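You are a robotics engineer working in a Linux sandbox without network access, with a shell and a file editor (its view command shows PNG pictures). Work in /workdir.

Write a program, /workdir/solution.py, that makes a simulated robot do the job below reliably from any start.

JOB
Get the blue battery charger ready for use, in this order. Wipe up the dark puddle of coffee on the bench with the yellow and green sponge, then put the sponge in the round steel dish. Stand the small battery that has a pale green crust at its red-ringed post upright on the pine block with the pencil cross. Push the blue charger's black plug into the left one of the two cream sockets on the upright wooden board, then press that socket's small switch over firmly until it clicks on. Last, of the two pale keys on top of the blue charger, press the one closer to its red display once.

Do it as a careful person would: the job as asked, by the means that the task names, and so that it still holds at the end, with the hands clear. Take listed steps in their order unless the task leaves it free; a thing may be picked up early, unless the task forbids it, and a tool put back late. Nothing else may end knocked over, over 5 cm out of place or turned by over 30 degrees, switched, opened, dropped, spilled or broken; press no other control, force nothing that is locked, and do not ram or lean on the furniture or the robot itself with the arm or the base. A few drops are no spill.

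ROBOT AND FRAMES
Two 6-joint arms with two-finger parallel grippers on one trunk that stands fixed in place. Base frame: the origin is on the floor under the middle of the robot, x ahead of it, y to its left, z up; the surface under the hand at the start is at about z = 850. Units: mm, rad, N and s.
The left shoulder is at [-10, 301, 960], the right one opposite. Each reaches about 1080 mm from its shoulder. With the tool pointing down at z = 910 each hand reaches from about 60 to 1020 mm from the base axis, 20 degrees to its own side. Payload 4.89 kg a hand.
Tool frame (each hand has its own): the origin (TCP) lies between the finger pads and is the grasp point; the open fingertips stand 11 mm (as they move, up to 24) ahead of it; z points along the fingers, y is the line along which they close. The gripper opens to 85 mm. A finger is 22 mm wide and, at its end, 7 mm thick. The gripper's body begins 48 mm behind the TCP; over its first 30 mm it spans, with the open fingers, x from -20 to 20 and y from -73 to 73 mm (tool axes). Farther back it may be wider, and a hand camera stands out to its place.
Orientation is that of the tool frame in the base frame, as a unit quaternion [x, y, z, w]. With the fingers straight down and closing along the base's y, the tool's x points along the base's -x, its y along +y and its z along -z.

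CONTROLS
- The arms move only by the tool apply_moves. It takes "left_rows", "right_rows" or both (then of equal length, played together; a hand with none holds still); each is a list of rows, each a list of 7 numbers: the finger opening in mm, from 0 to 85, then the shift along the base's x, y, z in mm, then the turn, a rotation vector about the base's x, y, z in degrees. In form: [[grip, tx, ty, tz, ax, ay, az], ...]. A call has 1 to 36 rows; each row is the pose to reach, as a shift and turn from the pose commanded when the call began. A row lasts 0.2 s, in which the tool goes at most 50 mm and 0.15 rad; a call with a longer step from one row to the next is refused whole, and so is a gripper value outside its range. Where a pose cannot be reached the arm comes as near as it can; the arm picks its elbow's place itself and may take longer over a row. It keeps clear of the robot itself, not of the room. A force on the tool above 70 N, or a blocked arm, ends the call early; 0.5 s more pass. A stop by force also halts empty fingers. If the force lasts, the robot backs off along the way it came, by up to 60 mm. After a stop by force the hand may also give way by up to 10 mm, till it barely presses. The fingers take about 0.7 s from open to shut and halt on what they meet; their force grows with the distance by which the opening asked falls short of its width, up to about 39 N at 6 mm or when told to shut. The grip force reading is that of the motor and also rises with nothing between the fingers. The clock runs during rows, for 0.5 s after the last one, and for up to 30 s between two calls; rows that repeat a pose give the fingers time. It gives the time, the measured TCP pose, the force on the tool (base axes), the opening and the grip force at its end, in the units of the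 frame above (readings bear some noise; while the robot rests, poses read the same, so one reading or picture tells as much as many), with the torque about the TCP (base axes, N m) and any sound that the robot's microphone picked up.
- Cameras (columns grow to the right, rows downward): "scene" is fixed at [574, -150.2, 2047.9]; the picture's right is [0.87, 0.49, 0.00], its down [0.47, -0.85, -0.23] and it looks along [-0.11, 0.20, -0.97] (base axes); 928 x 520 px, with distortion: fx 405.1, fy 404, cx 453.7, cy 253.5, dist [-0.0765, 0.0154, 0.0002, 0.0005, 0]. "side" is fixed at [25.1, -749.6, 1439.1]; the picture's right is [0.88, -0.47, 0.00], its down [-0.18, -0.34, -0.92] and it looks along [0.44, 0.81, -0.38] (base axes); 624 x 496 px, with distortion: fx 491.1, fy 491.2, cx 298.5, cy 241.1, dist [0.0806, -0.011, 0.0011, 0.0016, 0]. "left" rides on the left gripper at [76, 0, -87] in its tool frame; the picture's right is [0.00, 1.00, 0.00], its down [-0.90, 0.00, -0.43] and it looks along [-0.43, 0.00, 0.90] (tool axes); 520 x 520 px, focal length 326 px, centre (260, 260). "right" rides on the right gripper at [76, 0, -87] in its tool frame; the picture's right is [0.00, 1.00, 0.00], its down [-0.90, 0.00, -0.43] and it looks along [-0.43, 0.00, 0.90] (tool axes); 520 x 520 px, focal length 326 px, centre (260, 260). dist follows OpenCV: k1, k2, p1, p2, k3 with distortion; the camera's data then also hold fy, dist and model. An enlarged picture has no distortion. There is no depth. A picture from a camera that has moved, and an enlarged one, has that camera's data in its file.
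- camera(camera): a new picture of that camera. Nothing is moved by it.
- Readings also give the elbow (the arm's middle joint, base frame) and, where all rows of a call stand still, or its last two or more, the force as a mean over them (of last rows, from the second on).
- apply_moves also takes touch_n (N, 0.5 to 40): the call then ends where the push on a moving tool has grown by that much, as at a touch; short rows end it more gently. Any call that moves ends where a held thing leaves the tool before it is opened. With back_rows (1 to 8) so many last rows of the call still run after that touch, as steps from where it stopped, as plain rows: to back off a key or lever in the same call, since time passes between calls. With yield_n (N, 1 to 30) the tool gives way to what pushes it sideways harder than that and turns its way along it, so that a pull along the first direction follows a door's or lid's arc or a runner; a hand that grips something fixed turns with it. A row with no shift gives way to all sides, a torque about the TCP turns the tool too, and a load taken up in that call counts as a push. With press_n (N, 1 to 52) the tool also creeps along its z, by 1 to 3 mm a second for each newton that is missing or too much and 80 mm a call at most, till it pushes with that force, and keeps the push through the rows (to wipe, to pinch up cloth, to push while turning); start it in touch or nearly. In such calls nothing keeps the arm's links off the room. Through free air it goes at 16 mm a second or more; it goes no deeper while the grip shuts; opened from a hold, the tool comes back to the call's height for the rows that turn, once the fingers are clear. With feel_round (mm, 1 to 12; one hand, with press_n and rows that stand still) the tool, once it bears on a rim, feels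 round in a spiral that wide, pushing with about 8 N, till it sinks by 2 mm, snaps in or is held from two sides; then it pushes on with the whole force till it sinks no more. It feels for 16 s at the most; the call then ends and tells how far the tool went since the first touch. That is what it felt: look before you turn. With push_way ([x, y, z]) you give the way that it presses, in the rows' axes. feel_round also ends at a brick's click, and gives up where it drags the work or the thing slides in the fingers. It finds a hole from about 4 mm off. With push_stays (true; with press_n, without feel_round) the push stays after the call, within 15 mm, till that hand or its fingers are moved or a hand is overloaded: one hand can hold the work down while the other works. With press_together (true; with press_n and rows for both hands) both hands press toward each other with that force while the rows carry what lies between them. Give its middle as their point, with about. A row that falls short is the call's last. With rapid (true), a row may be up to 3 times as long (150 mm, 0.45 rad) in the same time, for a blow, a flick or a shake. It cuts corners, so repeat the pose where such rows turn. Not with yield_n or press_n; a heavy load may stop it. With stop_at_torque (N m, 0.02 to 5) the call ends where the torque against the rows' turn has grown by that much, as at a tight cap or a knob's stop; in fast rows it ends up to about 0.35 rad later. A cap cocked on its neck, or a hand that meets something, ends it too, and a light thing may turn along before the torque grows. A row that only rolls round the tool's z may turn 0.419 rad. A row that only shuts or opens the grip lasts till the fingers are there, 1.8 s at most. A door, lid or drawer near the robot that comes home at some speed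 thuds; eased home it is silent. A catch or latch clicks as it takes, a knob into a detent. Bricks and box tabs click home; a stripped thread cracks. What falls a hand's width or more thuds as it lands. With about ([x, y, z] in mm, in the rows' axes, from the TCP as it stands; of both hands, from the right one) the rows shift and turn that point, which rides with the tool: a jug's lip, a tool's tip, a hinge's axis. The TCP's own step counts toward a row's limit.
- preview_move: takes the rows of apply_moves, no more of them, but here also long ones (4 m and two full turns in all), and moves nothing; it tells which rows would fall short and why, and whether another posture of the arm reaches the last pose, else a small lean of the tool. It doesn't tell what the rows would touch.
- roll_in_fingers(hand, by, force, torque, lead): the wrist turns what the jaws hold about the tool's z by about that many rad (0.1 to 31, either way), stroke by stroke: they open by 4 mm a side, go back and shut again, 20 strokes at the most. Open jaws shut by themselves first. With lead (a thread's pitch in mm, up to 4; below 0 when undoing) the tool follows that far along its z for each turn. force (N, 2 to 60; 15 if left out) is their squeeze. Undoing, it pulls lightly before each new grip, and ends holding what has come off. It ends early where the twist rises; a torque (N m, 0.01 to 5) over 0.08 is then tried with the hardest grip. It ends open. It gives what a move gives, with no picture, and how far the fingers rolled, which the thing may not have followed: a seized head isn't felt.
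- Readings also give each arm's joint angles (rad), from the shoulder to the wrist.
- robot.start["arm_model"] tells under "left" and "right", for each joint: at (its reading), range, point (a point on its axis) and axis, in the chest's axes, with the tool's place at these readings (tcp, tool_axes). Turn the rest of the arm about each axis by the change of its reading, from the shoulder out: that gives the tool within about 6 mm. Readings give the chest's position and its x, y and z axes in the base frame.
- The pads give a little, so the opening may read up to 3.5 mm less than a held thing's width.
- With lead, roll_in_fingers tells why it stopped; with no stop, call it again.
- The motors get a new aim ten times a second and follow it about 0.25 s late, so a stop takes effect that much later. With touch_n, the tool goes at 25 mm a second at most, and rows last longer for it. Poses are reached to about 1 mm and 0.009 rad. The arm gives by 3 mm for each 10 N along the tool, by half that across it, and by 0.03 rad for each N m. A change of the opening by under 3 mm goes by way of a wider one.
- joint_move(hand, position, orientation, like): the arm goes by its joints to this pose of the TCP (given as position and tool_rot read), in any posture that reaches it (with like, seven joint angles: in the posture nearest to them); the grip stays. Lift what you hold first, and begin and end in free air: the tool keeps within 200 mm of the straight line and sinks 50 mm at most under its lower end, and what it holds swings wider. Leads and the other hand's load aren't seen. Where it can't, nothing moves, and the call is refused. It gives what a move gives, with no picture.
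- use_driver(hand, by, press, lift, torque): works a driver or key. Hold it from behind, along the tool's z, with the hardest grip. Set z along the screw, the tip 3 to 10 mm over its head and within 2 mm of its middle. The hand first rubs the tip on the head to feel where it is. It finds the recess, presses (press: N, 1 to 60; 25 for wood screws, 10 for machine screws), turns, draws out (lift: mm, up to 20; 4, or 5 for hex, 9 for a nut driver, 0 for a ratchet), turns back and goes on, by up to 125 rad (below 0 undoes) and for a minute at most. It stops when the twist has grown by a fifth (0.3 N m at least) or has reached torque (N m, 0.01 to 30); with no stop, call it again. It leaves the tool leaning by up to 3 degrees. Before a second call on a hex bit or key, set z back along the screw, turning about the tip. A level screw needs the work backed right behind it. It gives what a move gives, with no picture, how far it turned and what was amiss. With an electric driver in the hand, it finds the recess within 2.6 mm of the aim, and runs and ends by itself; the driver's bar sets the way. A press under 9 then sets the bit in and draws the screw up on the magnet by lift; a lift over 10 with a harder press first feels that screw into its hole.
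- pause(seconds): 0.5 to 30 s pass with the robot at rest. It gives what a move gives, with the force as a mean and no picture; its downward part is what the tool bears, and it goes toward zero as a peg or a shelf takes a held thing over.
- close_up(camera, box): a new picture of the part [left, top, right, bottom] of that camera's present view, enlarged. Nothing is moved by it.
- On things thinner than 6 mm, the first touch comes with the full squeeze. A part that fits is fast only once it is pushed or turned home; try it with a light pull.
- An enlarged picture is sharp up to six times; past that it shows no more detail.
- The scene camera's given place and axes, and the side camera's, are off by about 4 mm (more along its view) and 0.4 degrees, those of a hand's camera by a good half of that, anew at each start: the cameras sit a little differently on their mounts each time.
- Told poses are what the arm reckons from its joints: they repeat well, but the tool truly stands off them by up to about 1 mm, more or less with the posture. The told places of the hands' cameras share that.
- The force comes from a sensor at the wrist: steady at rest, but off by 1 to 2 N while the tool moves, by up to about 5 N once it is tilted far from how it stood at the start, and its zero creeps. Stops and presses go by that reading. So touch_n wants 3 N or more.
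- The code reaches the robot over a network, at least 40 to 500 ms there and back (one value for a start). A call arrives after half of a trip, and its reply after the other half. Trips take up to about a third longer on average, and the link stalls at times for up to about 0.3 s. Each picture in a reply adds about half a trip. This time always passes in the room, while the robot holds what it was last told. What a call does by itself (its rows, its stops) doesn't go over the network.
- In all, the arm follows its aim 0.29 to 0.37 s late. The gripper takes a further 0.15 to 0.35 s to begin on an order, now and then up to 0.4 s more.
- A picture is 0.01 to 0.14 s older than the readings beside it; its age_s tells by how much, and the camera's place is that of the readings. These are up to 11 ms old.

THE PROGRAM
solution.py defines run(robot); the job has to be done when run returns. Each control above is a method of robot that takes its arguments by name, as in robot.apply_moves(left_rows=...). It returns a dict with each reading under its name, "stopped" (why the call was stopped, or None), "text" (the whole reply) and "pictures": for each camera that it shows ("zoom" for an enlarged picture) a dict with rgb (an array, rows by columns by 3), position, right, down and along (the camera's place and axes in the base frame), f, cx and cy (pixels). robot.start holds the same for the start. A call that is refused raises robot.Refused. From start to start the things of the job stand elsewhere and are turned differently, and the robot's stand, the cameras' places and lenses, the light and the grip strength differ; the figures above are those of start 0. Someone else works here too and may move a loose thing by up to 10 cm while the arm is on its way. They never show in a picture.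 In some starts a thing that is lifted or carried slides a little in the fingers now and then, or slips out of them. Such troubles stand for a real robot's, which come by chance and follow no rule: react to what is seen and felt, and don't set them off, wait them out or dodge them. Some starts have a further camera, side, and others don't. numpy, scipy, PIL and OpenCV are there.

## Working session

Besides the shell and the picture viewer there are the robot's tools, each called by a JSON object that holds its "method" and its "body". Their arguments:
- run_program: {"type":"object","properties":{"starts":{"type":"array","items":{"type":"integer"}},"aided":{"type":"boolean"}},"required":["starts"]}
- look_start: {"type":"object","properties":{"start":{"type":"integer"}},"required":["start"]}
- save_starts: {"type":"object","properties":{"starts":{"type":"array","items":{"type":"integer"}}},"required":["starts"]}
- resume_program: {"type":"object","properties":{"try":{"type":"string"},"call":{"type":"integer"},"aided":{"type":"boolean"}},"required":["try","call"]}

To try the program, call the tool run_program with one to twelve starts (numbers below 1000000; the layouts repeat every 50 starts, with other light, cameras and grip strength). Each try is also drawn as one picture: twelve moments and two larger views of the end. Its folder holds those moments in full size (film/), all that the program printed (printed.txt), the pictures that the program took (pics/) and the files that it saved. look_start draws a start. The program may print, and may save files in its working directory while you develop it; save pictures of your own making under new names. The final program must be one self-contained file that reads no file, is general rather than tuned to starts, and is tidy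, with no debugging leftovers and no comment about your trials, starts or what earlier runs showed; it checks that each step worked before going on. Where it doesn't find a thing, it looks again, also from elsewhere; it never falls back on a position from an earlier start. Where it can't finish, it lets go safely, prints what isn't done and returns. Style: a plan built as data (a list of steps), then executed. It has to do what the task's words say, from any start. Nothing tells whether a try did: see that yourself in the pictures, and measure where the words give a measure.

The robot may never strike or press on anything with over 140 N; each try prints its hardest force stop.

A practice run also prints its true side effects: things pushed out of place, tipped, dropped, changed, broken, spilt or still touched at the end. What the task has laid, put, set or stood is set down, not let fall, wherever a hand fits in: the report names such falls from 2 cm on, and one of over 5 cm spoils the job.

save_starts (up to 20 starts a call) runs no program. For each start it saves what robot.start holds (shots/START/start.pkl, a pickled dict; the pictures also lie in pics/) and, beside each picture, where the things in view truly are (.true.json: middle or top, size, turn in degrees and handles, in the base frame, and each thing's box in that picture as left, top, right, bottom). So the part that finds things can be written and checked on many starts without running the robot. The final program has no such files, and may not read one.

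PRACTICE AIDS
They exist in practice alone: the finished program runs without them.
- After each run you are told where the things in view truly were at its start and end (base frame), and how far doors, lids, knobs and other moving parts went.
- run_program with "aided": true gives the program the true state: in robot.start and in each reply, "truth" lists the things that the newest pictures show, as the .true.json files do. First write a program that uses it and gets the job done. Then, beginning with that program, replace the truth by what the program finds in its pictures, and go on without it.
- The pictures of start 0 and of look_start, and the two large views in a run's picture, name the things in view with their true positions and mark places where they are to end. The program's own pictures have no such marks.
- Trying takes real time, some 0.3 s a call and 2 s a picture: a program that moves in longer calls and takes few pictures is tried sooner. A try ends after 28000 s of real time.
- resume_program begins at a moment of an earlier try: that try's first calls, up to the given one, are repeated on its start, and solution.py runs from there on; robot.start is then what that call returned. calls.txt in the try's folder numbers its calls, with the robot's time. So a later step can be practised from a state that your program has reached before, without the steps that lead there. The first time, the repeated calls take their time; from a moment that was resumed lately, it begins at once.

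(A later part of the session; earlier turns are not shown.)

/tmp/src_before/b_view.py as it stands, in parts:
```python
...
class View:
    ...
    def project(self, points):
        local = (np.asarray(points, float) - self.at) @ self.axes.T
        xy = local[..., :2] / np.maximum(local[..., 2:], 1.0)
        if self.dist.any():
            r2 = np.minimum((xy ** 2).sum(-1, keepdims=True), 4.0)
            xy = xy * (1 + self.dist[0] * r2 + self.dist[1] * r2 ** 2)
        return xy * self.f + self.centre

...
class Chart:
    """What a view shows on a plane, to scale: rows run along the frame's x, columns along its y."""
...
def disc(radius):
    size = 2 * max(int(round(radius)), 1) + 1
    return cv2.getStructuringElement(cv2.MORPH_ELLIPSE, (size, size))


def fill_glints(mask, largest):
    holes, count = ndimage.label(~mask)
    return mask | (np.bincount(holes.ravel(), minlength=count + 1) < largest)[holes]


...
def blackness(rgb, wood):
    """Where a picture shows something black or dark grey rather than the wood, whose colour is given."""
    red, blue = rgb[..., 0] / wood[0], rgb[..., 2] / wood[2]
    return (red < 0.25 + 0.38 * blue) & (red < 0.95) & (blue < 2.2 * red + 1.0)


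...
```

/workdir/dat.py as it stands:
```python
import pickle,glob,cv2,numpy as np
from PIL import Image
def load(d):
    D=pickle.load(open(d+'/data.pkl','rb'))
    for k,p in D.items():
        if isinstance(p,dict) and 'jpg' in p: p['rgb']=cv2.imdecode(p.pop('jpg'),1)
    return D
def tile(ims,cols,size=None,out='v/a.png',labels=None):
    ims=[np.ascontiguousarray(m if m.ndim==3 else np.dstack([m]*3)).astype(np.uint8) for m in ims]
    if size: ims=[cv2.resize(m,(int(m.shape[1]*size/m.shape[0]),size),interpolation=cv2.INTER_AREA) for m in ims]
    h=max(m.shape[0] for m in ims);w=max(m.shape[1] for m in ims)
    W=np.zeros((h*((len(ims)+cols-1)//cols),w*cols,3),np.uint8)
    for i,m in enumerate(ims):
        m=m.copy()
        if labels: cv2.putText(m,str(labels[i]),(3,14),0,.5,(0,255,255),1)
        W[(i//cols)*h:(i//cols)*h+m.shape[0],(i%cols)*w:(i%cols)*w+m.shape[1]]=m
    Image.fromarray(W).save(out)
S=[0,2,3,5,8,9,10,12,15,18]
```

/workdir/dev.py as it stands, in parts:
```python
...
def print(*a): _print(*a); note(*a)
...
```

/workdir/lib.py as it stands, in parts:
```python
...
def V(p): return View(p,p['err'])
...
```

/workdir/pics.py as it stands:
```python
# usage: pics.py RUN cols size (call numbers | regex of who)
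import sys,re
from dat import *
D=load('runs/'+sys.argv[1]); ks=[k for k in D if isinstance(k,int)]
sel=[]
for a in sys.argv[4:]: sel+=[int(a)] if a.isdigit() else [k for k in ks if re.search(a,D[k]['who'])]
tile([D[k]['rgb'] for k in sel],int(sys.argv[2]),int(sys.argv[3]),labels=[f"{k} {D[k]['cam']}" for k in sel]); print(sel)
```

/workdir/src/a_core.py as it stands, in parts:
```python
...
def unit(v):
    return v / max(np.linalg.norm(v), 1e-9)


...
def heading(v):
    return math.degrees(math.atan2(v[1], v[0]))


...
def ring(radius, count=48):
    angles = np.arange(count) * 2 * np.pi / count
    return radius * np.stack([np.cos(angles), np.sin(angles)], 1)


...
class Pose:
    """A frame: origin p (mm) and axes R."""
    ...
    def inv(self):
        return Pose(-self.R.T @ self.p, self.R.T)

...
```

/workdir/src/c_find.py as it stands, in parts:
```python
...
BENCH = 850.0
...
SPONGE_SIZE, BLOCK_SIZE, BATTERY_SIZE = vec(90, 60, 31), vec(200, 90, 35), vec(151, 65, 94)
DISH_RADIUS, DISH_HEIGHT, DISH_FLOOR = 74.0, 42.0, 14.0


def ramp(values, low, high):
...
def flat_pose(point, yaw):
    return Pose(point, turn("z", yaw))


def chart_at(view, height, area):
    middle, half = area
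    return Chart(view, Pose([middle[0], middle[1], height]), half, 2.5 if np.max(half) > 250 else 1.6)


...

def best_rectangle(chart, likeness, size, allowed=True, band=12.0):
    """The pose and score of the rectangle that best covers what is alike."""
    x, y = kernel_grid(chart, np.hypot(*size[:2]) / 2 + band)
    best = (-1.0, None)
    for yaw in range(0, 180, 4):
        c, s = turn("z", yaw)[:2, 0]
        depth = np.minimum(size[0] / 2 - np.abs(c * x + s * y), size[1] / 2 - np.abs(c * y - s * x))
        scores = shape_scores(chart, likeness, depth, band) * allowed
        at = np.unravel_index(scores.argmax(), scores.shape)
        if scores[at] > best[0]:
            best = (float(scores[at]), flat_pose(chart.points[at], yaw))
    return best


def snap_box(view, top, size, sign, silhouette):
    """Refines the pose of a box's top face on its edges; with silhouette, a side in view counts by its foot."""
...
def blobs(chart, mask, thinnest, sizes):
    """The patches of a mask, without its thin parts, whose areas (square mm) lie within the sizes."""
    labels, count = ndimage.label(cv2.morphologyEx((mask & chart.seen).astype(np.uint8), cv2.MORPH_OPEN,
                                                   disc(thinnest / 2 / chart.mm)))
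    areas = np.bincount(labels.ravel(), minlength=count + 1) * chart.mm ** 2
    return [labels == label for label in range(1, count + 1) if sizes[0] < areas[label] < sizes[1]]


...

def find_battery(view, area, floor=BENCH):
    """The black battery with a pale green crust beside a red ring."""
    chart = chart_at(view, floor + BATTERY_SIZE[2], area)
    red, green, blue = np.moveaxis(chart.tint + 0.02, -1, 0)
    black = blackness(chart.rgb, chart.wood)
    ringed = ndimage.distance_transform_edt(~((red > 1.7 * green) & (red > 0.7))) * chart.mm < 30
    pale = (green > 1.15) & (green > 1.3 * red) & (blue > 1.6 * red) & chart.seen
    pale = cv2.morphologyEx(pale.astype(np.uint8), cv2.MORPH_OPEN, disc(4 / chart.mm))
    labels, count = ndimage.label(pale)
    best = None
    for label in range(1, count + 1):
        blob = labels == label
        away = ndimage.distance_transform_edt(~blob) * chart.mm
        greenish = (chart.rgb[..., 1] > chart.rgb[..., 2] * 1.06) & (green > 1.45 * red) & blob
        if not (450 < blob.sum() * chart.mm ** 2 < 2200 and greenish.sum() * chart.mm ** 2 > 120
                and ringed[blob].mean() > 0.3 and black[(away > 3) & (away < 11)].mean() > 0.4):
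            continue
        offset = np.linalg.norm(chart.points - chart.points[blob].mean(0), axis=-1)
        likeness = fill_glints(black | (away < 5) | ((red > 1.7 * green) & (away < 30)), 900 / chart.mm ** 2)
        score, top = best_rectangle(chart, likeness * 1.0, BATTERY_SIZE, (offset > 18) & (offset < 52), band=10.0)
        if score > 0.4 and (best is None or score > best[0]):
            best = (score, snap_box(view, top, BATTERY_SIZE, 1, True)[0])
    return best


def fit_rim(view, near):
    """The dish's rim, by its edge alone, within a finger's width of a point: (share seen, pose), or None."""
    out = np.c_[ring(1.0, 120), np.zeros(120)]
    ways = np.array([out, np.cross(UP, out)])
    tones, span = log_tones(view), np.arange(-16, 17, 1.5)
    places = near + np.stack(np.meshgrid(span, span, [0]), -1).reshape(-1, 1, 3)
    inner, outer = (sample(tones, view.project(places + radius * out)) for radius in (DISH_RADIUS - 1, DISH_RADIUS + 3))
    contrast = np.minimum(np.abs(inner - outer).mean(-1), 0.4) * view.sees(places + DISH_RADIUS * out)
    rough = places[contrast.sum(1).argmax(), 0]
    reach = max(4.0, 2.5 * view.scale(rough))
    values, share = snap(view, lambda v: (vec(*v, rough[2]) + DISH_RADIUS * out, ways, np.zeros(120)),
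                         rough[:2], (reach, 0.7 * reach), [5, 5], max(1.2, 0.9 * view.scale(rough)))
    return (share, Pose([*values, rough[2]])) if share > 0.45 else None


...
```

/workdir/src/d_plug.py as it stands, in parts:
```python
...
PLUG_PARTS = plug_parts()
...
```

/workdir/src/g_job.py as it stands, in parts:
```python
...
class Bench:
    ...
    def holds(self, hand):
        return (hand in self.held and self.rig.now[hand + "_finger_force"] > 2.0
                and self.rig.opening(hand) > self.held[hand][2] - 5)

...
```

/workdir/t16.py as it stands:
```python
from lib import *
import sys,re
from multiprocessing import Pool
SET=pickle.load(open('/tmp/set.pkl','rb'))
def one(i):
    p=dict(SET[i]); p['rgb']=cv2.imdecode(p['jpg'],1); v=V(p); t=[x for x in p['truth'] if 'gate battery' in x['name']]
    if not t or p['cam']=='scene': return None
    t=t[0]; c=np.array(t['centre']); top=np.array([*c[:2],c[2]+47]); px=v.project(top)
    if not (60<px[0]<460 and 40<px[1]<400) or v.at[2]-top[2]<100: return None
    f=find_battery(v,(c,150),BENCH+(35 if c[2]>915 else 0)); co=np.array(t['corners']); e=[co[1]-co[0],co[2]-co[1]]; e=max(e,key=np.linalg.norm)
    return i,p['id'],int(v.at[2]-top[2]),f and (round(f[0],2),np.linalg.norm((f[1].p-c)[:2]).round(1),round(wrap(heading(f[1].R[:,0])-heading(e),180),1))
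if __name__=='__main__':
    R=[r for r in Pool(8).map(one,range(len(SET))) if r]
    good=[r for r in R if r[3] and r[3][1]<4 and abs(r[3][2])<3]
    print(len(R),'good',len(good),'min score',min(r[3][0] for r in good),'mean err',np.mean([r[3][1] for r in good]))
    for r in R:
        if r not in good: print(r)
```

```bash
cd /workdir && sed -i "s/; co=np.array(t\['corners'\]).*$//; s/heading(e),180/t['yaw'],180/; s/Pool(8)/Pool(2)/" t16.py && time python3 t16.py
```

```text
203 good 140 min score 0.59 mean err 1.4649999999999999
(17, '009_start0:81', 150, (0.46, np.float64(49.2), -88.3))
(32, '009_start1:63', 147, (0.42, np.float64(70.0), -9.0))
(35, '009_start10:4', 445, (0.85, np.float64(29.2), -2.3))
(45, '009_start10:51', 146, None)
(57, '009_start12:42', 174, (0.92, np.float64(5.1), 0.6))
(58, '009_start12:50', 147, None)
(70, '009_start15:49', 147, None)
(86, '009_start18:64', 145, None)
(99, '009_start2:50', 151, None)
(116, '009_start4:66', 145, (0.48, np.float64(11.6), 12.4))
(128, '009_start5:49', 146, None)
(131, '009_start9:4', 439, (0.64, np.float64(4.2), 1.1))
(141, '009_start9:51', 152, (0.5, np.float64(78.8), 10.3))
(147, '013_start10:4', 445, (0.86, np.float64(29.1), -2.3))
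(168, '014_start11:52', 175, None)
(170, '014_start11:56', 176, None)
(172, '014_start11:60', 176, None)
(174, '014_start11:64', 175, None)
(178, '014_start11:75', 175, None)
(180, '014_start11:79', 175, None)
(182, '014_start11:83', 175, None)
(184, '014_start11:87', 174, None)
(188, '014_start11:98', 175, None)
(190, '014_start11:102', 175, None)
(192, '014_start11:106', 175, None)
(194, '014_start11:110', 175, None)
(198, '014_start11:121', 174, None)
(200, '014_start11:125', 175, None)
(202, '014_start11:129', 175, None)
(204, '014_start11:133', 175, None)
(208, '014_start11:144', 174, None)
(210, '014_start11:148', 175, None)
(212, '014_start11:152', 175, None)
(214, '014_start11:156', 176, None)
(218, '014_start11:167', 175, None)
(220, '014_start11:171', 176, None)
(222, '014_start11:175', 175, None)
(224, '014_start11:179', 175, None)
(228, '014_start11:190', 175, None)
(230, '014_start11:194', 174, None)
(232, '014_start11:198', 176, None)
(234, '014_start11:202', 175, None)
(238, '014_start11:213', 175, None)
(240, '014_start11:217', 176, None)
(242, '014_start11:221', 175, None)
(244, '014_start11:225', 175, None)
(254, '014_start13:40', 235, None)
(259, '014_start13:57', 151, (0.5, np.float64(47.1), 85.2))
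(272, '014_start14:53', 146, (0.47, np.float64(45.9), 83.7))
(284, '014_start16:52', 152, None)
(297, '014_start17:53', 148, None)
(309, '014_start19:44', 173, (0.64, np.float64(48.8), 0.1))
(311, '014_start19:48', 173, (0.64, np.float64(48.7), -0.1))
(315, '014_start19:59', 173, (0.65, np.float64(48.6), -0.2))
(316, '014_start19:68', 144, None)
(319, '014_start3:4', 441, (0.68, np.float64(4.1), 1.3))
(328, '014_start3:52', 144, (0.52, np.float64(44.2), 78.4))
(341, '014_start51:71', 151, (0.4, np.float64(5.7), -3.7))
(354, '014_start6:53', 150, (0.51, np.float64(44.9), 75.9))
(367, '014_start62:53', 145, None)
(382, '014_start7:52', 147, None)
(391, '014_start8:39', 239, None)
(394, '014_start8:52', 148, None)
real	0m47.848s
user	1m32.586s
sys	0m0.658s
```

```bash
cd /workdir && sed -i "s/if not t or p\['cam'\]=='scene': return None/if not t or p['cam']=='scene' or p['who'].startswith('picture < look < stand_b'): return None/" t16.py && cat > t17.py <<'E'
from lib import *
import sys
SET=pickle.load(open('/tmp/set.pkl','rb')); ims=[]
for i in map(int,sys.argv[1:]):
    p=dict(SET[i]); p['rgb']=cv2.imdecode(p['jpg'],1); v=V(p); t=[x for x in p['truth'] if 'gate battery' in x['name']][0]; c=np.array(t['centre'])
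    ch=Chart(v,flat_pose([*c[:2],c[2]+47],t['yaw']+90),(60,110),0.7); ims.append(ch.rgb*ch.seen[...,None])
    chart=chart_at(v,c[2]+47,(c,150)); red, green, blue = np.moveaxis(chart.tint + 0.02, -1, 0); black = blackness(chart.rgb, chart.wood)
    ringed = ndimage.distance_transform_edt(~((red > 1.7 * green) & (red > 0.7))) * chart.mm < 30
    pale = (green > 1.15) & (green > 1.3 * red) & (blue > 1.6 * red) & chart.seen
    pale = cv2.morphologyEx(pale.astype(np.uint8), cv2.MORPH_OPEN, disc(4 / chart.mm)); labels, count = ndimage.label(pale); print(i,p['id'],p['who'][17:50],chart.wood)
    for label in range(1, count + 1):
        blob = labels == label; away = ndimage.distance_transform_edt(~blob) * chart.mm
        greenish = (chart.rgb[..., 1] > chart.rgb[..., 2] * 1.06) & (green > 1.45 * red) & blob
        if blob.sum()*chart.mm**2>300: print('   ',int(blob.sum() * chart.mm ** 2),int(greenish.sum() * chart.mm ** 2),ringed[blob].mean().round(2),black[(away > 3) & (away < 11)].mean().round(2),flat_pose(c,t['yaw']).inv()(chart.points[blob].mean(0))[:2].round())
tile(ims,3)
E
python3 t17.py 35 168 254 391 309 57
```

```text
35 009_start10:4 search < look_round [82. 54. 31.]
    384 0 0.0 0.93 [49. -3.]
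    1190 1123 0.79 0.82 [-22.   2.]
    757 0 0.0 0.0 [ -68. -127.]
168 014_start11:52 reach_round < take_battery < stan [88. 62. 37.]
    3061 931 0.92 0.35 [-42.   2.]
254 014_start13:40 locate < stand_battery [101.  65.  32.]
391 014_start8:39 locate < stand_battery [110.  74.  42.]
    304 135 0.0 0.38 [-79. -85.]
309 014_start19:44 reach_round < take_battery < stan [95. 68. 42.]
    3264 0 0.0 0.52 [44. -3.]
    1093 409 0.78 0.83 [-22.   3.]
57 009_start12:42 reach_round < take_battery < stan [113.  79.  49.]
    1100 990 0.78 0.84 [-23.   3.]
    427 0 0.0 0.72 [64.  2.]
```

View /workdir/v/a.png

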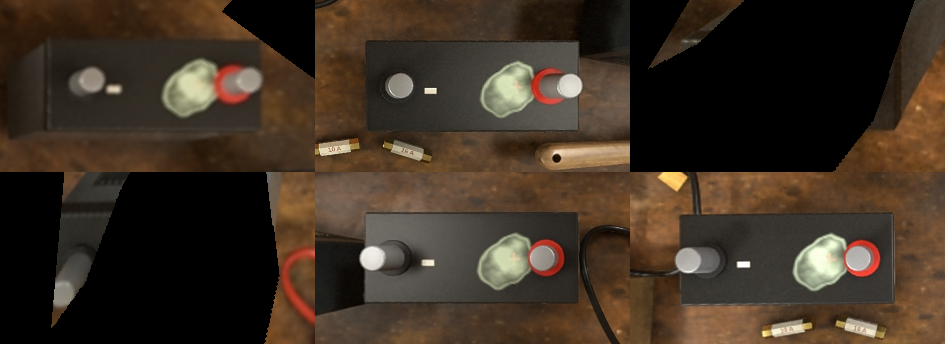

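```bash
cd /workdir && python3 - <<'E'
s=open('src/c_find.py').read()
a=s.index('def find_battery'); b=s.index('def fit_rim')
s=s[:a]+'''def find_battery(view, area, floor=BENCH):
    """The black battery whose pale green crust lies between its middle and a red ring."""
    chart = chart_at(view, floor + BATTERY_SIZE[2], area)
    red, green, blue = np.moveaxis(chart.tint + 0.02, -1, 0)
    black, reds = blackness(chart.rgb, chart.wood), (red > 1.7 * green) & (red > 0.7)
    greenish = (chart.rgb[..., 1] > chart.rgb[..., 2] * 1.06) & (green > 1.45 * red)
    found = []
    for brightness in (1.15, 1.7, 2.3):
        for crust in blobs(chart, (green > brightness) & (green > 1.3 * red) & (blue > 1.6 * red), 8, (450, 1900)):
            away = ndimage.distance_transform_edt(~crust) * chart.mm
            collar = reds & (away < 15)
            if min((greenish & crust).sum() / 120, collar.sum() / 25) * chart.mm ** 2 < 1:
                continue
            if black[(away > 3) & (away < 11)].mean() < 0.3:
                continue
            spot = chart.points[crust].mean(0)
            way = unit(spot - chart.points[collar].mean(0))
            likeness = fill_glints(black | (away < 5) | (reds & (away < 30)), 900 / chart.mm ** 2)
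            allowed = np.linalg.norm(chart.points - spot - 23 * way, axis=-1) < 15
            found.append(best_rectangle(chart, likeness * 1.0, BATTERY_SIZE, 10.0, allowed, heading(way) + np.arange(-32, 33, 4)))
    score, top = max(found, key=lambda pair: pair[0], default=(0.0, None))
    return (score, snap_box(view, top, BATTERY_SIZE, 1, True)[0]) if score > 0.4 else None


'''+s[b:]
s=s.replace("def best_rectangle(chart, likeness, size, allowed=True, band=12.0):","def best_rectangle(chart, likeness, size, band, allowed=True, yaws=range(0, 180, 4)):").replace("    for yaw in range(0, 180, 4):\n","    for yaw in yaws:\n")
open('src/c_find.py','w').write(s)
E
time python3 t16.py
```

```text
182 good 141 min score 0.6 mean err 1.470921985815603
(57, '009_start12:42', 174, (0.94, np.float64(5.1), 0.6))
(131, '009_start9:4', 439, (0.64, np.float64(4.3), 1.1))
(168, '014_start11:52', 175, (0.71, np.float64(11.4), 0.4))
(170, '014_start11:56', 176, (0.73, np.float64(12.1), 0.4))
(172, '014_start11:60', 176, (0.72, np.float64(12.2), 0.3))
(174, '014_start11:64', 175, (0.71, np.float64(10.4), 0.4))
(178, '014_start11:75', 175, (0.71, np.float64(12.5), 0.5))
(180, '014_start11:79', 175, (0.71, np.float64(12.3), 0.3))
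(182, '014_start11:83', 175, (0.71, np.float64(13.9), 0.4))
(184, '014_start11:87', 174, (0.71, np.float64(11.9), 0.4))
(188, '014_start11:98', 175, (0.71, np.float64(11.4), 0.4))
(190, '014_start11:102', 175, (0.71, np.float64(12.4), 0.4))
(192, '014_start11:106', 175, (0.71, np.float64(13.7), 0.4))
(198, '014_start11:121', 174, (0.71, np.float64(11.0), 0.4))
(200, '014_start11:125', 175, (0.7, np.float64(13.8), 0.4))
(202, '014_start11:129', 175, (0.72, np.float64(13.2), 0.5))
(204, '014_start11:133', 175, (0.71, np.float64(10.8), 0.4))
(208, '014_start11:144', 174, (0.72, np.float64(13.0), 0.4))
(210, '014_start11:148', 175, (0.71, np.float64(11.9), 0.4))
(212, '014_start11:152', 175, (0.71, np.float64(12.9), 0.3))
(214, '014_start11:156', 176, (0.72, np.float64(12.0), 0.3))
(218, '014_start11:167', 175, (0.71, np.float64(11.4), 0.4))
(220, '014_start11:171', 176, (0.71, np.float64(12.3), 0.4))
(222, '014_start11:175', 175, (0.72, np.float64(13.7), 0.4))
(224, '014_start11:179', 175, (0.72, np.float64(12.3), 0.3))
(228, '014_start11:190', 175, (0.71, np.float64(12.7), 0.4))
(230, '014_start11:194', 174, (0.71, np.float64(13.0), 0.5))
(232, '014_start11:198', 176, (0.71, np.float64(13.3), 0.4))
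(234, '014_start11:202', 175, (0.7, np.float64(11.4), 0.4))
(238, '014_start11:213', 175, (0.71, np.float64(11.8), 0.4))
(240, '014_start11:217', 176, (0.72, np.float64(12.1), 0.5))
(242, '014_start11:221', 175, (0.7, np.float64(13.7), 0.4))
(244, '014_start11:225', 175, (0.71, np.float64(13.0), 0.4))
(254, '014_start13:40', 235, None)
(309, '014_start19:44', 173, (0.73, np.float64(10.1), 0.0))
(311, '014_start19:48', 173, (0.72, np.float64(11.0), -0.0))
(315, '014_start19:59', 173, (0.71, np.float64(11.1), -0.1))
(319, '014_start3:4', 441, (0.68, np.float64(4.2), 1.3))
(327, '014_start3:43', 171, (0.87, np.float64(4.2), 0.1))
(391, '014_start8:39', 239, None)
(393, '014_start8:43', 174, (0.91, np.float64(4.4), 1.0))
real	0m49.385s
user	1m34.630s
sys	0m0.654s
```

```bash
cd /workdir && python3 - <<'E'
s=open('src/c_find.py').read()
s=s.replace('''            allowed = np.linalg.norm(chart.points - spot - 23 * way, axis=-1) < 15
            found.append(best_rectangle(chart, likeness * 1.0, BATTERY_SIZE, 10.0, allowed, heading(way) + np.arange(-32, 33, 4)))
''','''            allowed = np.linalg.norm(chart.points - spot - CRUST_OFFSET * way, axis=-1) < 15
            score, top = best_rectangle(chart, likeness * 1.0, BATTERY_SIZE, 10.0, allowed, heading(way) + np.arange(-32, 33, 4))
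            found.append((score, top @ Pose([top.inv()(spot)[0] + CRUST_OFFSET, 0, 0])))
''').replace("8, (450, 1900))","8, (500, 1500))").replace("DISH_RADIUS, DISH_HEIGHT, DISH_FLOOR = 74.0, 42.0, 14.0\n","DISH_RADIUS, DISH_HEIGHT, DISH_FLOOR = 74.0, 42.0, 14.0\nCRUST_OFFSET = 22.5         # from the battery's middle\n")
open('src/c_find.py','w').write(s)
E
time python3 t16.py
```

```text
182 good 172 min score 0.6 mean err 1.3401162790697674
(127, '009_start5:41', 171, (0.88, np.float64(4.6), 0.3))
(131, '009_start9:4', 439, (0.64, np.float64(9.4), 0.9))
(160, '014_start11:4', 446, (0.69, np.float64(7.4), 1.3))
(254, '014_start13:40', 235, None)
(310, '014_start19:46', 173, (0.94, np.float64(6.8), -0.1))
(319, '014_start3:4', 441, (0.68, np.float64(4.0), 1.3))
(327, '014_start3:43', 171, (0.87, np.float64(4.2), 0.1))
(339, '014_start51:60', 295, (0.91, np.float64(4.1), 0.5))
(391, '014_start8:39', 239, None)
(393, '014_start8:43', 174, (0.91, np.float64(4.4), 1.0))
real	0m53.671s
user	1m42.885s
sys	0m0.702s
```

```bash
cd /workdir && awk '/STATE take_plug/{f=1} f' runs/014_start13/log.txt | head -42 | cut -c1-170 | grep -vE 'view_along|pic' ; echo; grep -B14 -A12 'lost what' runs/014_start51/log.txt | cut -c1-250
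```

```text
   # STATE take_plug call 70 t 151.4
71 t155.2 r [570.3, 9.6, 1119.6] F[-0.2, -0.7, -0.1] T[0.09, -0.03, 0.0] o84.8/0.0  travel_to_any < measure_lying_plug < take_plug < plug_in  
   # fit 0.68 [0.71 0.68 0.54] [579.24 -19.47 866.19] z [ 0.63  0.65 -0.43] x [-0.64  0.74  0.2 ] vs first guess 115.72 [  6.71   9.33 -19.28] off [0.17 0.06 0.17]
79 t174.6 r [339.6, -420.2, 1260.1] F[-0.5, -0.3, -0.4] T[0.04, -0.05, 0.01] o84.8/0.1  park < take_plug < plug_in  
80 t179.0 l [546.9, -9.2, 968.2] F[-0.5, -0.5, -1.2] T[0.09, -0.09, 0.01] o85.2/0.1  grasp_plug < take_plug < plug_in  
   # SHIFT [ 0.46 -0.18  0.21]
82 t181.2 l [546.7, -9.4, 968.4] F[-0.5, -0.2, -0.7] T[0.06, -0.09, 0.01] o31.6/0.1  set_grip < grasp_plug < take_plug < plug_in  
83 t183.7 l [549.4, -7.0, 932.4] F[-0.1, -0.1, -0.9] T[-0.01, -0.03, 0.03] o31.6/0.0  grasp_plug < take_plug < plug_in  
84 t186.8 l [550.0, -4.2, 895.2] F[-1.1, -0.2, 3.3] T[0.01, -0.07, 0.03] o32.0/0.1 {'touch_n': 6.0} feel < grasp_plug < take_plug < plug_in  
85 t189.2 l [549.9, -4.6, 896.3] F[-0.6, -0.7, 4.0] T[0.01, -0.03, 0.01] o0.0/28.2  set_grip < close_on < grasp_plug < take_plug < plug_in  
86 t191.9 l [550.6, -4.8, 898.3] F[0.3, -0.5, 1.1] T[0.01, -0.04, 0.0] o30.0/0.2  set_grip < close_on < grasp_plug < take_plug < plug_in  
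   # Trying to push the plug into the left socket: the left hand missed the plug.
87 t193.5 r [339.6, -420.2, 1260.2] F[-0.7, 0.3, -0.1] T[-0.03, -0.1, 0.0] o84.8/0.0 {'seconds': 1.0} recover  
88 t195.6 l [547.4, -8.7, 964.1] F[0.1, -0.2, -1.1] T[0.02, -0.01, -0.01] o30.0/0.1  recover  
89 t197.6 l [547.4, -8.6, 964.0] F[-0.1, -0.3, -1.2] T[0.04, -0.03, -0.02] o84.8/0.0  set_grip < recover  
90 t198.9 r [339.6, -420.2, 1260.2] F[-0.6, -0.1, -0.4] T[0.01, -0.07, 0.01] o84.8/0.0  set_grip < recover  
   # STATE take_plug call 90 t 198.9
91 t203.3 l [359.3, 440.2, 1259.5] F[0.0, -0.9, -0.4] T[0.13, -0.04, 0.0] o84.8/0.2  park < take_plug < plug_in  
92 t207.3 r [579.9, -19.4, 1119.1] F[-0.3, -0.7, 0.1] T[0.09, -0.03, 0.01] o84.8/0.1  travel_to_any < measure_lying_plug < take_plug < plug_in  
   # fit 0.67 [0.69 0.65 0.6 ] [592.34 -20.85 865.56] z [ 0.68  0.6  -0.42] x [-0.58  0.79  0.2 ] vs first guess 116.75 [  9.34   5.7  -18.62] off [0.34 0.15 0.42]
100 t226.4 r [340.1, -419.1, 1259.9] F[0.4, -0.1, -0.4] T[0.0, 0.07, 0.01] o84.8/0.1  park < take_plug < plug_in  
101 t230.8 l [560.1, -9.0, 967.8] F[-0.1, -0.4, -0.4] T[0.07, -0.04, 0.01] o84.8/0.1  grasp_plug < take_plug < plug_in  
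   # SHIFT [ 0.73 -0.61  0.43]
103 t233.0 l [560.1, -8.8, 968.0] F[0.2, -0.6, -0.6] T[0.09, 0.0, 0.02] o32.4/0.1  set_grip < grasp_plug < take_plug < plug_in  
104 t234.9 l [563.2, -6.5, 931.9] F[0.1, -0.8, -0.1] T[0.12, 0.01, -0.01] o32.4/0.1  grasp_plug < take_plug < plug_in  
105 t238.4 l [564.0, -4.1, 896.1] F[-0.3, -0.5, 2.3] T[-0.03, 0.01, 0.03] o32.4/0.1 {'touch_n': 6.0} feel < grasp_plug < take_plug < plug_in STOP stopped in row 12 (left 

13 t32.3 l [291.8, 92.3, 966.5] F[0.4, -0.1, 0.0] T[0.04, 0.05, 0.03] o85.2/0.1  set_grip < reach_round < take_sponge < wipe_up_coffee  
14 t33.8 l [295.2, 89.9, 917.0] F[0.3, -0.4, 0.5] T[0.07, 0.05, 0.03] o85.2/0.0  reach_round < take_sponge < wipe_up_coffee  
15 t36.7 l [296.2, 90.6, 880.2] F[0.3, 0.0, 0.2] T[0.01, 0.04, 0.06] o85.2/0.1 {'touch_n': 7.0} feel < reach_round < take_sponge < wipe_up_coffee  
16 t39.7 l [295.9, 90.4, 881.6] F[-0.2, -0.1, 5.1] T[0.0, 0.08, 0.0] o44.9/7.3  set_grip < close_on < take_sponge < wipe_up_coffee  
17 t41.2 l [295.8, 90.5, 929.0] F[0.1, 0.1, -0.3] T[0.0, 0.01, -0.01] o44.4/5.3  rise < take_sponge < wipe_up_coffee  
18 pic left picture < measure_held_sponge < take_sponge < wipe_up_coffee
   # SLIDE 3.5
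19 t45.8 l [545.7, 51.2, 930.8] F[0.2, 0.1, 0.1] T[0.0, 0.04, 0.02] o44.4/5.2  wipe < wipe_up_coffee  
20 t47.9 l [545.1, 50.3, 895.7] F[0.1, -0.1, 0.1] T[0.01, 0.02, 0.04] o44.4/4.9  wipe < wipe_up_coffee  
21 t50.2 l [545.9, 50.3, 885.3] F[-0.7, -0.1, 2.0] T[0.02, 0.0, 0.03] o45.1/6.8 {'touch_n': 4.0} feel < wipe < wipe_up_coffee STOP stopped in row 8 (left hand): the force on the tool changed by as much as was asked; the commanded pose now li {'stoppe
22 t58.2 l [523.0, 79.2, 879.8] F[-1.8, 3.6, 6.4] T[0.16, 0.12, 0.03] o45.1/7.9 {'press_n': 6.0} wipe < wipe_up_coffee  
23 t66.1 l [512.1, 108.2, 879.8] F[1.9, -3.2, 5.7] T[-0.03, -0.07, 0.02] o45.1/7.4 {'press_n': 6.0} wipe < wipe_up_coffee  
24 t70.4 l [544.4, 53.0, 879.8] F[-1.5, 4.0, 6.3] T[0.09, 0.13, 0.03] o45.1/7.5 {'press_n': 6.0} wipe < wipe_up_coffee  
25 t73.4 l [544.4, 51.9, 928.2] F[0.4, 0.0, -0.3] T[0.02, 0.05, 0.01] o36.5/7.3  rise < wipe < wipe_up_coffee  
   # Trying to wipe up the coffee: the left hand lost what it held.
26 t75.1 r [379.6, -170.3, 1300.3] F[-0.5, -0.1, -0.2] T[0.01, -0.07, 0.0] o85.2/0.0 {'seconds': 1.0} recover  
27 t76.7 r [379.6, -170.3, 1300.3] F[-0.7, 0.1, -0.3] T[-0.02, -0.09, 0.01] o85.2/0.0  set_grip < recover  
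28 t78.7 l [546.2, 50.8, 930.8] F[-0.1, 0.5, -0.4] T[-0.04, -0.02, 0.02] o45.1/5.4  wipe < wipe_up_coffee  
29 t80.8 l [545.5, 50.8, 895.1] F[0.0, 0.0, 0.3] T[0.02, -0.02, 0.02] o45.1/5.3  wipe < wipe_up_coffee  
30 t83.1 l [546.3, 50.4, 884.7] F[-0.5, 0.4, 3.0] T[-0.02, 0.06, 0.01] o44.9/6.7 {'touch_n': 4.0} feel < wipe < wipe_up_coffee STOP stopped in row 8 (left hand): the force on the tool changed by as much as was asked; the commanded pose now li {'stopp
31 t91.1 l [523.0, 79.2, 879.9] F[-1.8, 3.9, 6.0] T[0.07, 0.12, 0.02] o45.1/8.0 {'press_n': 6.0} wipe < wipe_up_coffee  
32 t99.0 l [512.4, 108.4, 879.4] F[2.0, -3.3, 5.4] T[-0.02, -0.02, 0.02] o45.1/7.5 {'press_n': 6.0} wipe < wipe_up_coffee  
33 t103.3 l [545.2, 52.9, 880.1] F[-1.7, 3.8, 5.5] T[0.05, 0.13, 0.04] o45.1/7.5 {'press_n': 6.0} wipe < wipe_up_coffee  
34 t106.1 l [545.4, 52.2, 928.7] F[0.3, 0.3, -0.2] T[-0.02, 0.05, 0.02] o43.9/5.4  rise < wipe < wipe_up_coffee  
35 t112.0 l [526.1, 98.0, 1015.0] F[0.1, 0.0, -0.6] T[0.02, 0.01, 0.0] o43.9/5.7  travel_to_any < still_wet < wipe_up_coffee  
36 pic left picture < look < still_wet < wipe_up_coffee
37 t114.7 l [621.7, 98.6, 1015.4] F[0.3, 0.3, -0.4] T[-0.02, 0.06, 0.01] o43.9/5.4  travel_to_any < still_wet < wipe_up_coffee  
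```

```bash
cd /workdir && sed -i 's/self.rig.opening(hand) > self.held\[hand\]\[2\] - 5)/self.rig.opening(hand) > 0.7 * self.held[hand][2])/' src/g_job.py && awk '/STATE take_plug/{f=1} f' runs/014_start13/log.txt | sed -n '42,75p' | cut -c1-170 | grep -vE 'view_along|pic'; cat > t18.py <<'E'
from lib import *
import sys
D=load('runs/'+sys.argv[1]); ims=[]; sel=list(map(int,sys.argv[2:]))
for k in sel:
    p=D[k]; v=V(p); im=p['rgb'].copy()
    fs=[int(x[3:]) for x in D if isinstance(x,str)]; f=min(fs,key=lambda x:abs(x-k)-0.1*(x>=k)); F=D['fit%d'%f]; P=Pose(F['p'],F['R'])
    for part in PLUG_PARTS: cv2.polylines(im,[cv2.convexHull(v.project(P(part)).astype(np.int32))],True,(0,255,0),1)
    ims.append(im)
tile(ims,4,260,labels=sel)
E
python3 t18.py 014_start13 74 76 78 81 95 97 99 102
```

```text
105 t238.4 l [564.0, -4.1, 896.1] F[-0.3, -0.5, 2.3] T[-0.03, 0.01, 0.03] o32.4/0.1 {'touch_n': 6.0} feel < grasp_plug < take_plug < plug_in STOP stopped in row 12 (left 
106 t240.3 l [564.2, -4.5, 896.5] F[-0.6, -0.8, 3.6] T[-0.09, -0.02, 0.07] o4.0/35.2  set_grip < close_on < grasp_plug < take_plug < plug_in  
107 t242.9 l [564.1, -4.3, 896.7] F[0.1, -1.0, -0.6] T[0.12, 0.02, 0.03] o30.4/0.0  set_grip < close_on < grasp_plug < take_plug < plug_in  
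   # Trying to push the plug into the left socket: the left hand missed the plug.
108 t244.6 r [340.1, -419.2, 1260.0] F[0.6, -0.2, -0.6] T[0.03, 0.09, 0.01] o84.8/0.0 {'seconds': 1.0} recover  
109 t246.7 l [561.2, -8.4, 964.6] F[-0.4, 0.0, -1.4] T[0.01, -0.06, 0.02] o30.4/0.1  recover  
110 t248.7 l [561.0, -8.6, 964.7] F[-0.3, -0.6, -1.1] T[0.09, -0.04, 0.0] o85.2/0.1  set_grip < recover  
111 t250.0 r [340.1, -419.2, 1260.0] F[0.1, 0.3, 0.0] T[-0.04, 0.03, 0.01] o84.8/0.0  set_grip < recover  
   # STATE take_plug call 111 t 250.0
112 t254.4 l [359.6, 439.7, 1260.3] F[0.1, -0.6, -0.7] T[0.08, -0.01, 0.0] o85.2/0.1  park < take_plug < plug_in  
113 t258.4 r [593.4, -21.4, 1119.9] F[-0.6, -0.5, -0.8] T[0.06, -0.07, 0.01] o84.8/0.1  travel_to_any < measure_lying_plug < take_plug < plug_in  
   # fit 0.64 [0.65 0.65 0.58] [607.19 -22.43 866.02] z [ 0.57  0.7  -0.42] x [-0.7   0.69  0.2 ] vs first guess 115.23 [  5.57   9.71 -19.45] off [0.45 0.2  0.23]
121 t277.2 r [340.2, -420.5, 1260.2] F[-0.2, 0.5, -0.5] T[-0.07, -0.01, 0.0] o84.8/0.0  park < take_plug < plug_in  
122 t281.6 l [573.2, -15.6, 968.5] F[0.2, -0.3, -0.2] T[0.03, 0.02, 0.0] o85.2/0.1  grasp_plug < take_plug < plug_in  
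   # SHIFT [ 0.54 -0.23  0.26]
124 t283.8 l [573.3, -15.5, 968.0] F[0.0, -0.5, -0.6] T[0.05, 0.0, 0.01] o31.6/0.0  set_grip < grasp_plug < take_plug < plug_in  
125 t285.7 l [575.3, -12.9, 931.7] F[-0.1, -0.2, -0.3] T[0.03, -0.02, 0.0] o31.6/0.0  grasp_plug < take_plug < plug_in  
126 t288.9 l [576.9, -9.8, 894.3] F[0.3, -0.1, 0.0] T[0.03, 0.08, 0.02] o31.6/0.0 {'touch_n': 6.0} feel < grasp_plug < take_plug < plug_in  
127 t290.6 l [576.9, -9.7, 894.3] F[-0.4, 0.1, -0.1] T[-0.02, -0.04, 0.0] o12.8/34.7  set_grip < close_on < grasp_plug < take_plug < plug_in  
128 t294.0 l [577.6, -10.1, 1029.6] F[0.9, -0.2, -2.6] T[0.0, 0.07, -0.01] o12.8/34.1  rise < take_plug < plug_in  
   # STATE hand_over call 128 t 294.0
129 t297.3 l [521.7, 20.2, 1021.2] F[0.3, -1.6, 0.5] T[0.38, -0.04, 0.03] o12.8/34.8  hand_over < plug_in  
```

View /workdir/v/a.png

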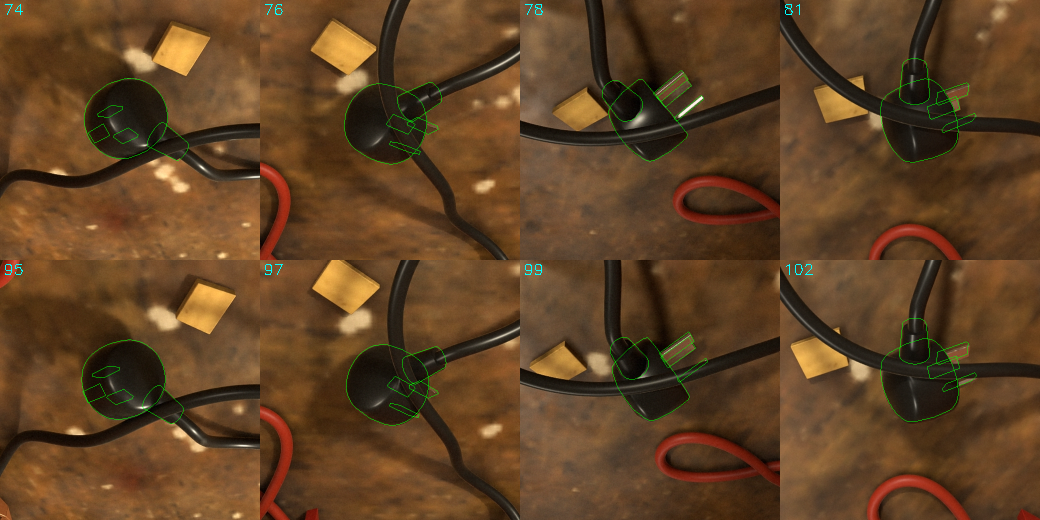

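```bash
cd /workdir && grep -E 'pic (left|right)' runs/014_start13/log.txt | head -12 | cut -c1-90; python3 pics.py 014_start13 4 260 'locate < wipe' 'still_wet' 72
```

```text
2 pic left picture < look < search < look_round
4 pic right picture < look < search < look_round
6 pic right picture < look < look_round
8 pic left picture < look < locate < wipe_up_coffee
10 pic left picture < look < locate < reach_round < take_sponge < wipe_up_coffee
12 pic left picture < look < reach_round < take_sponge < wipe_up_coffee
18 pic left picture < measure_held_sponge < take_sponge < wipe_up_coffee
27 pic left picture < look < still_wet < wipe_up_coffee
29 pic left picture < look < still_wet < wipe_up_coffee
30 pic left picture < measure_held_sponge < stow_sponge
32 pic left picture < look < stow_sponge
37 pic left picture < look < stow_sponge
[8, 27, 29, 72]
```

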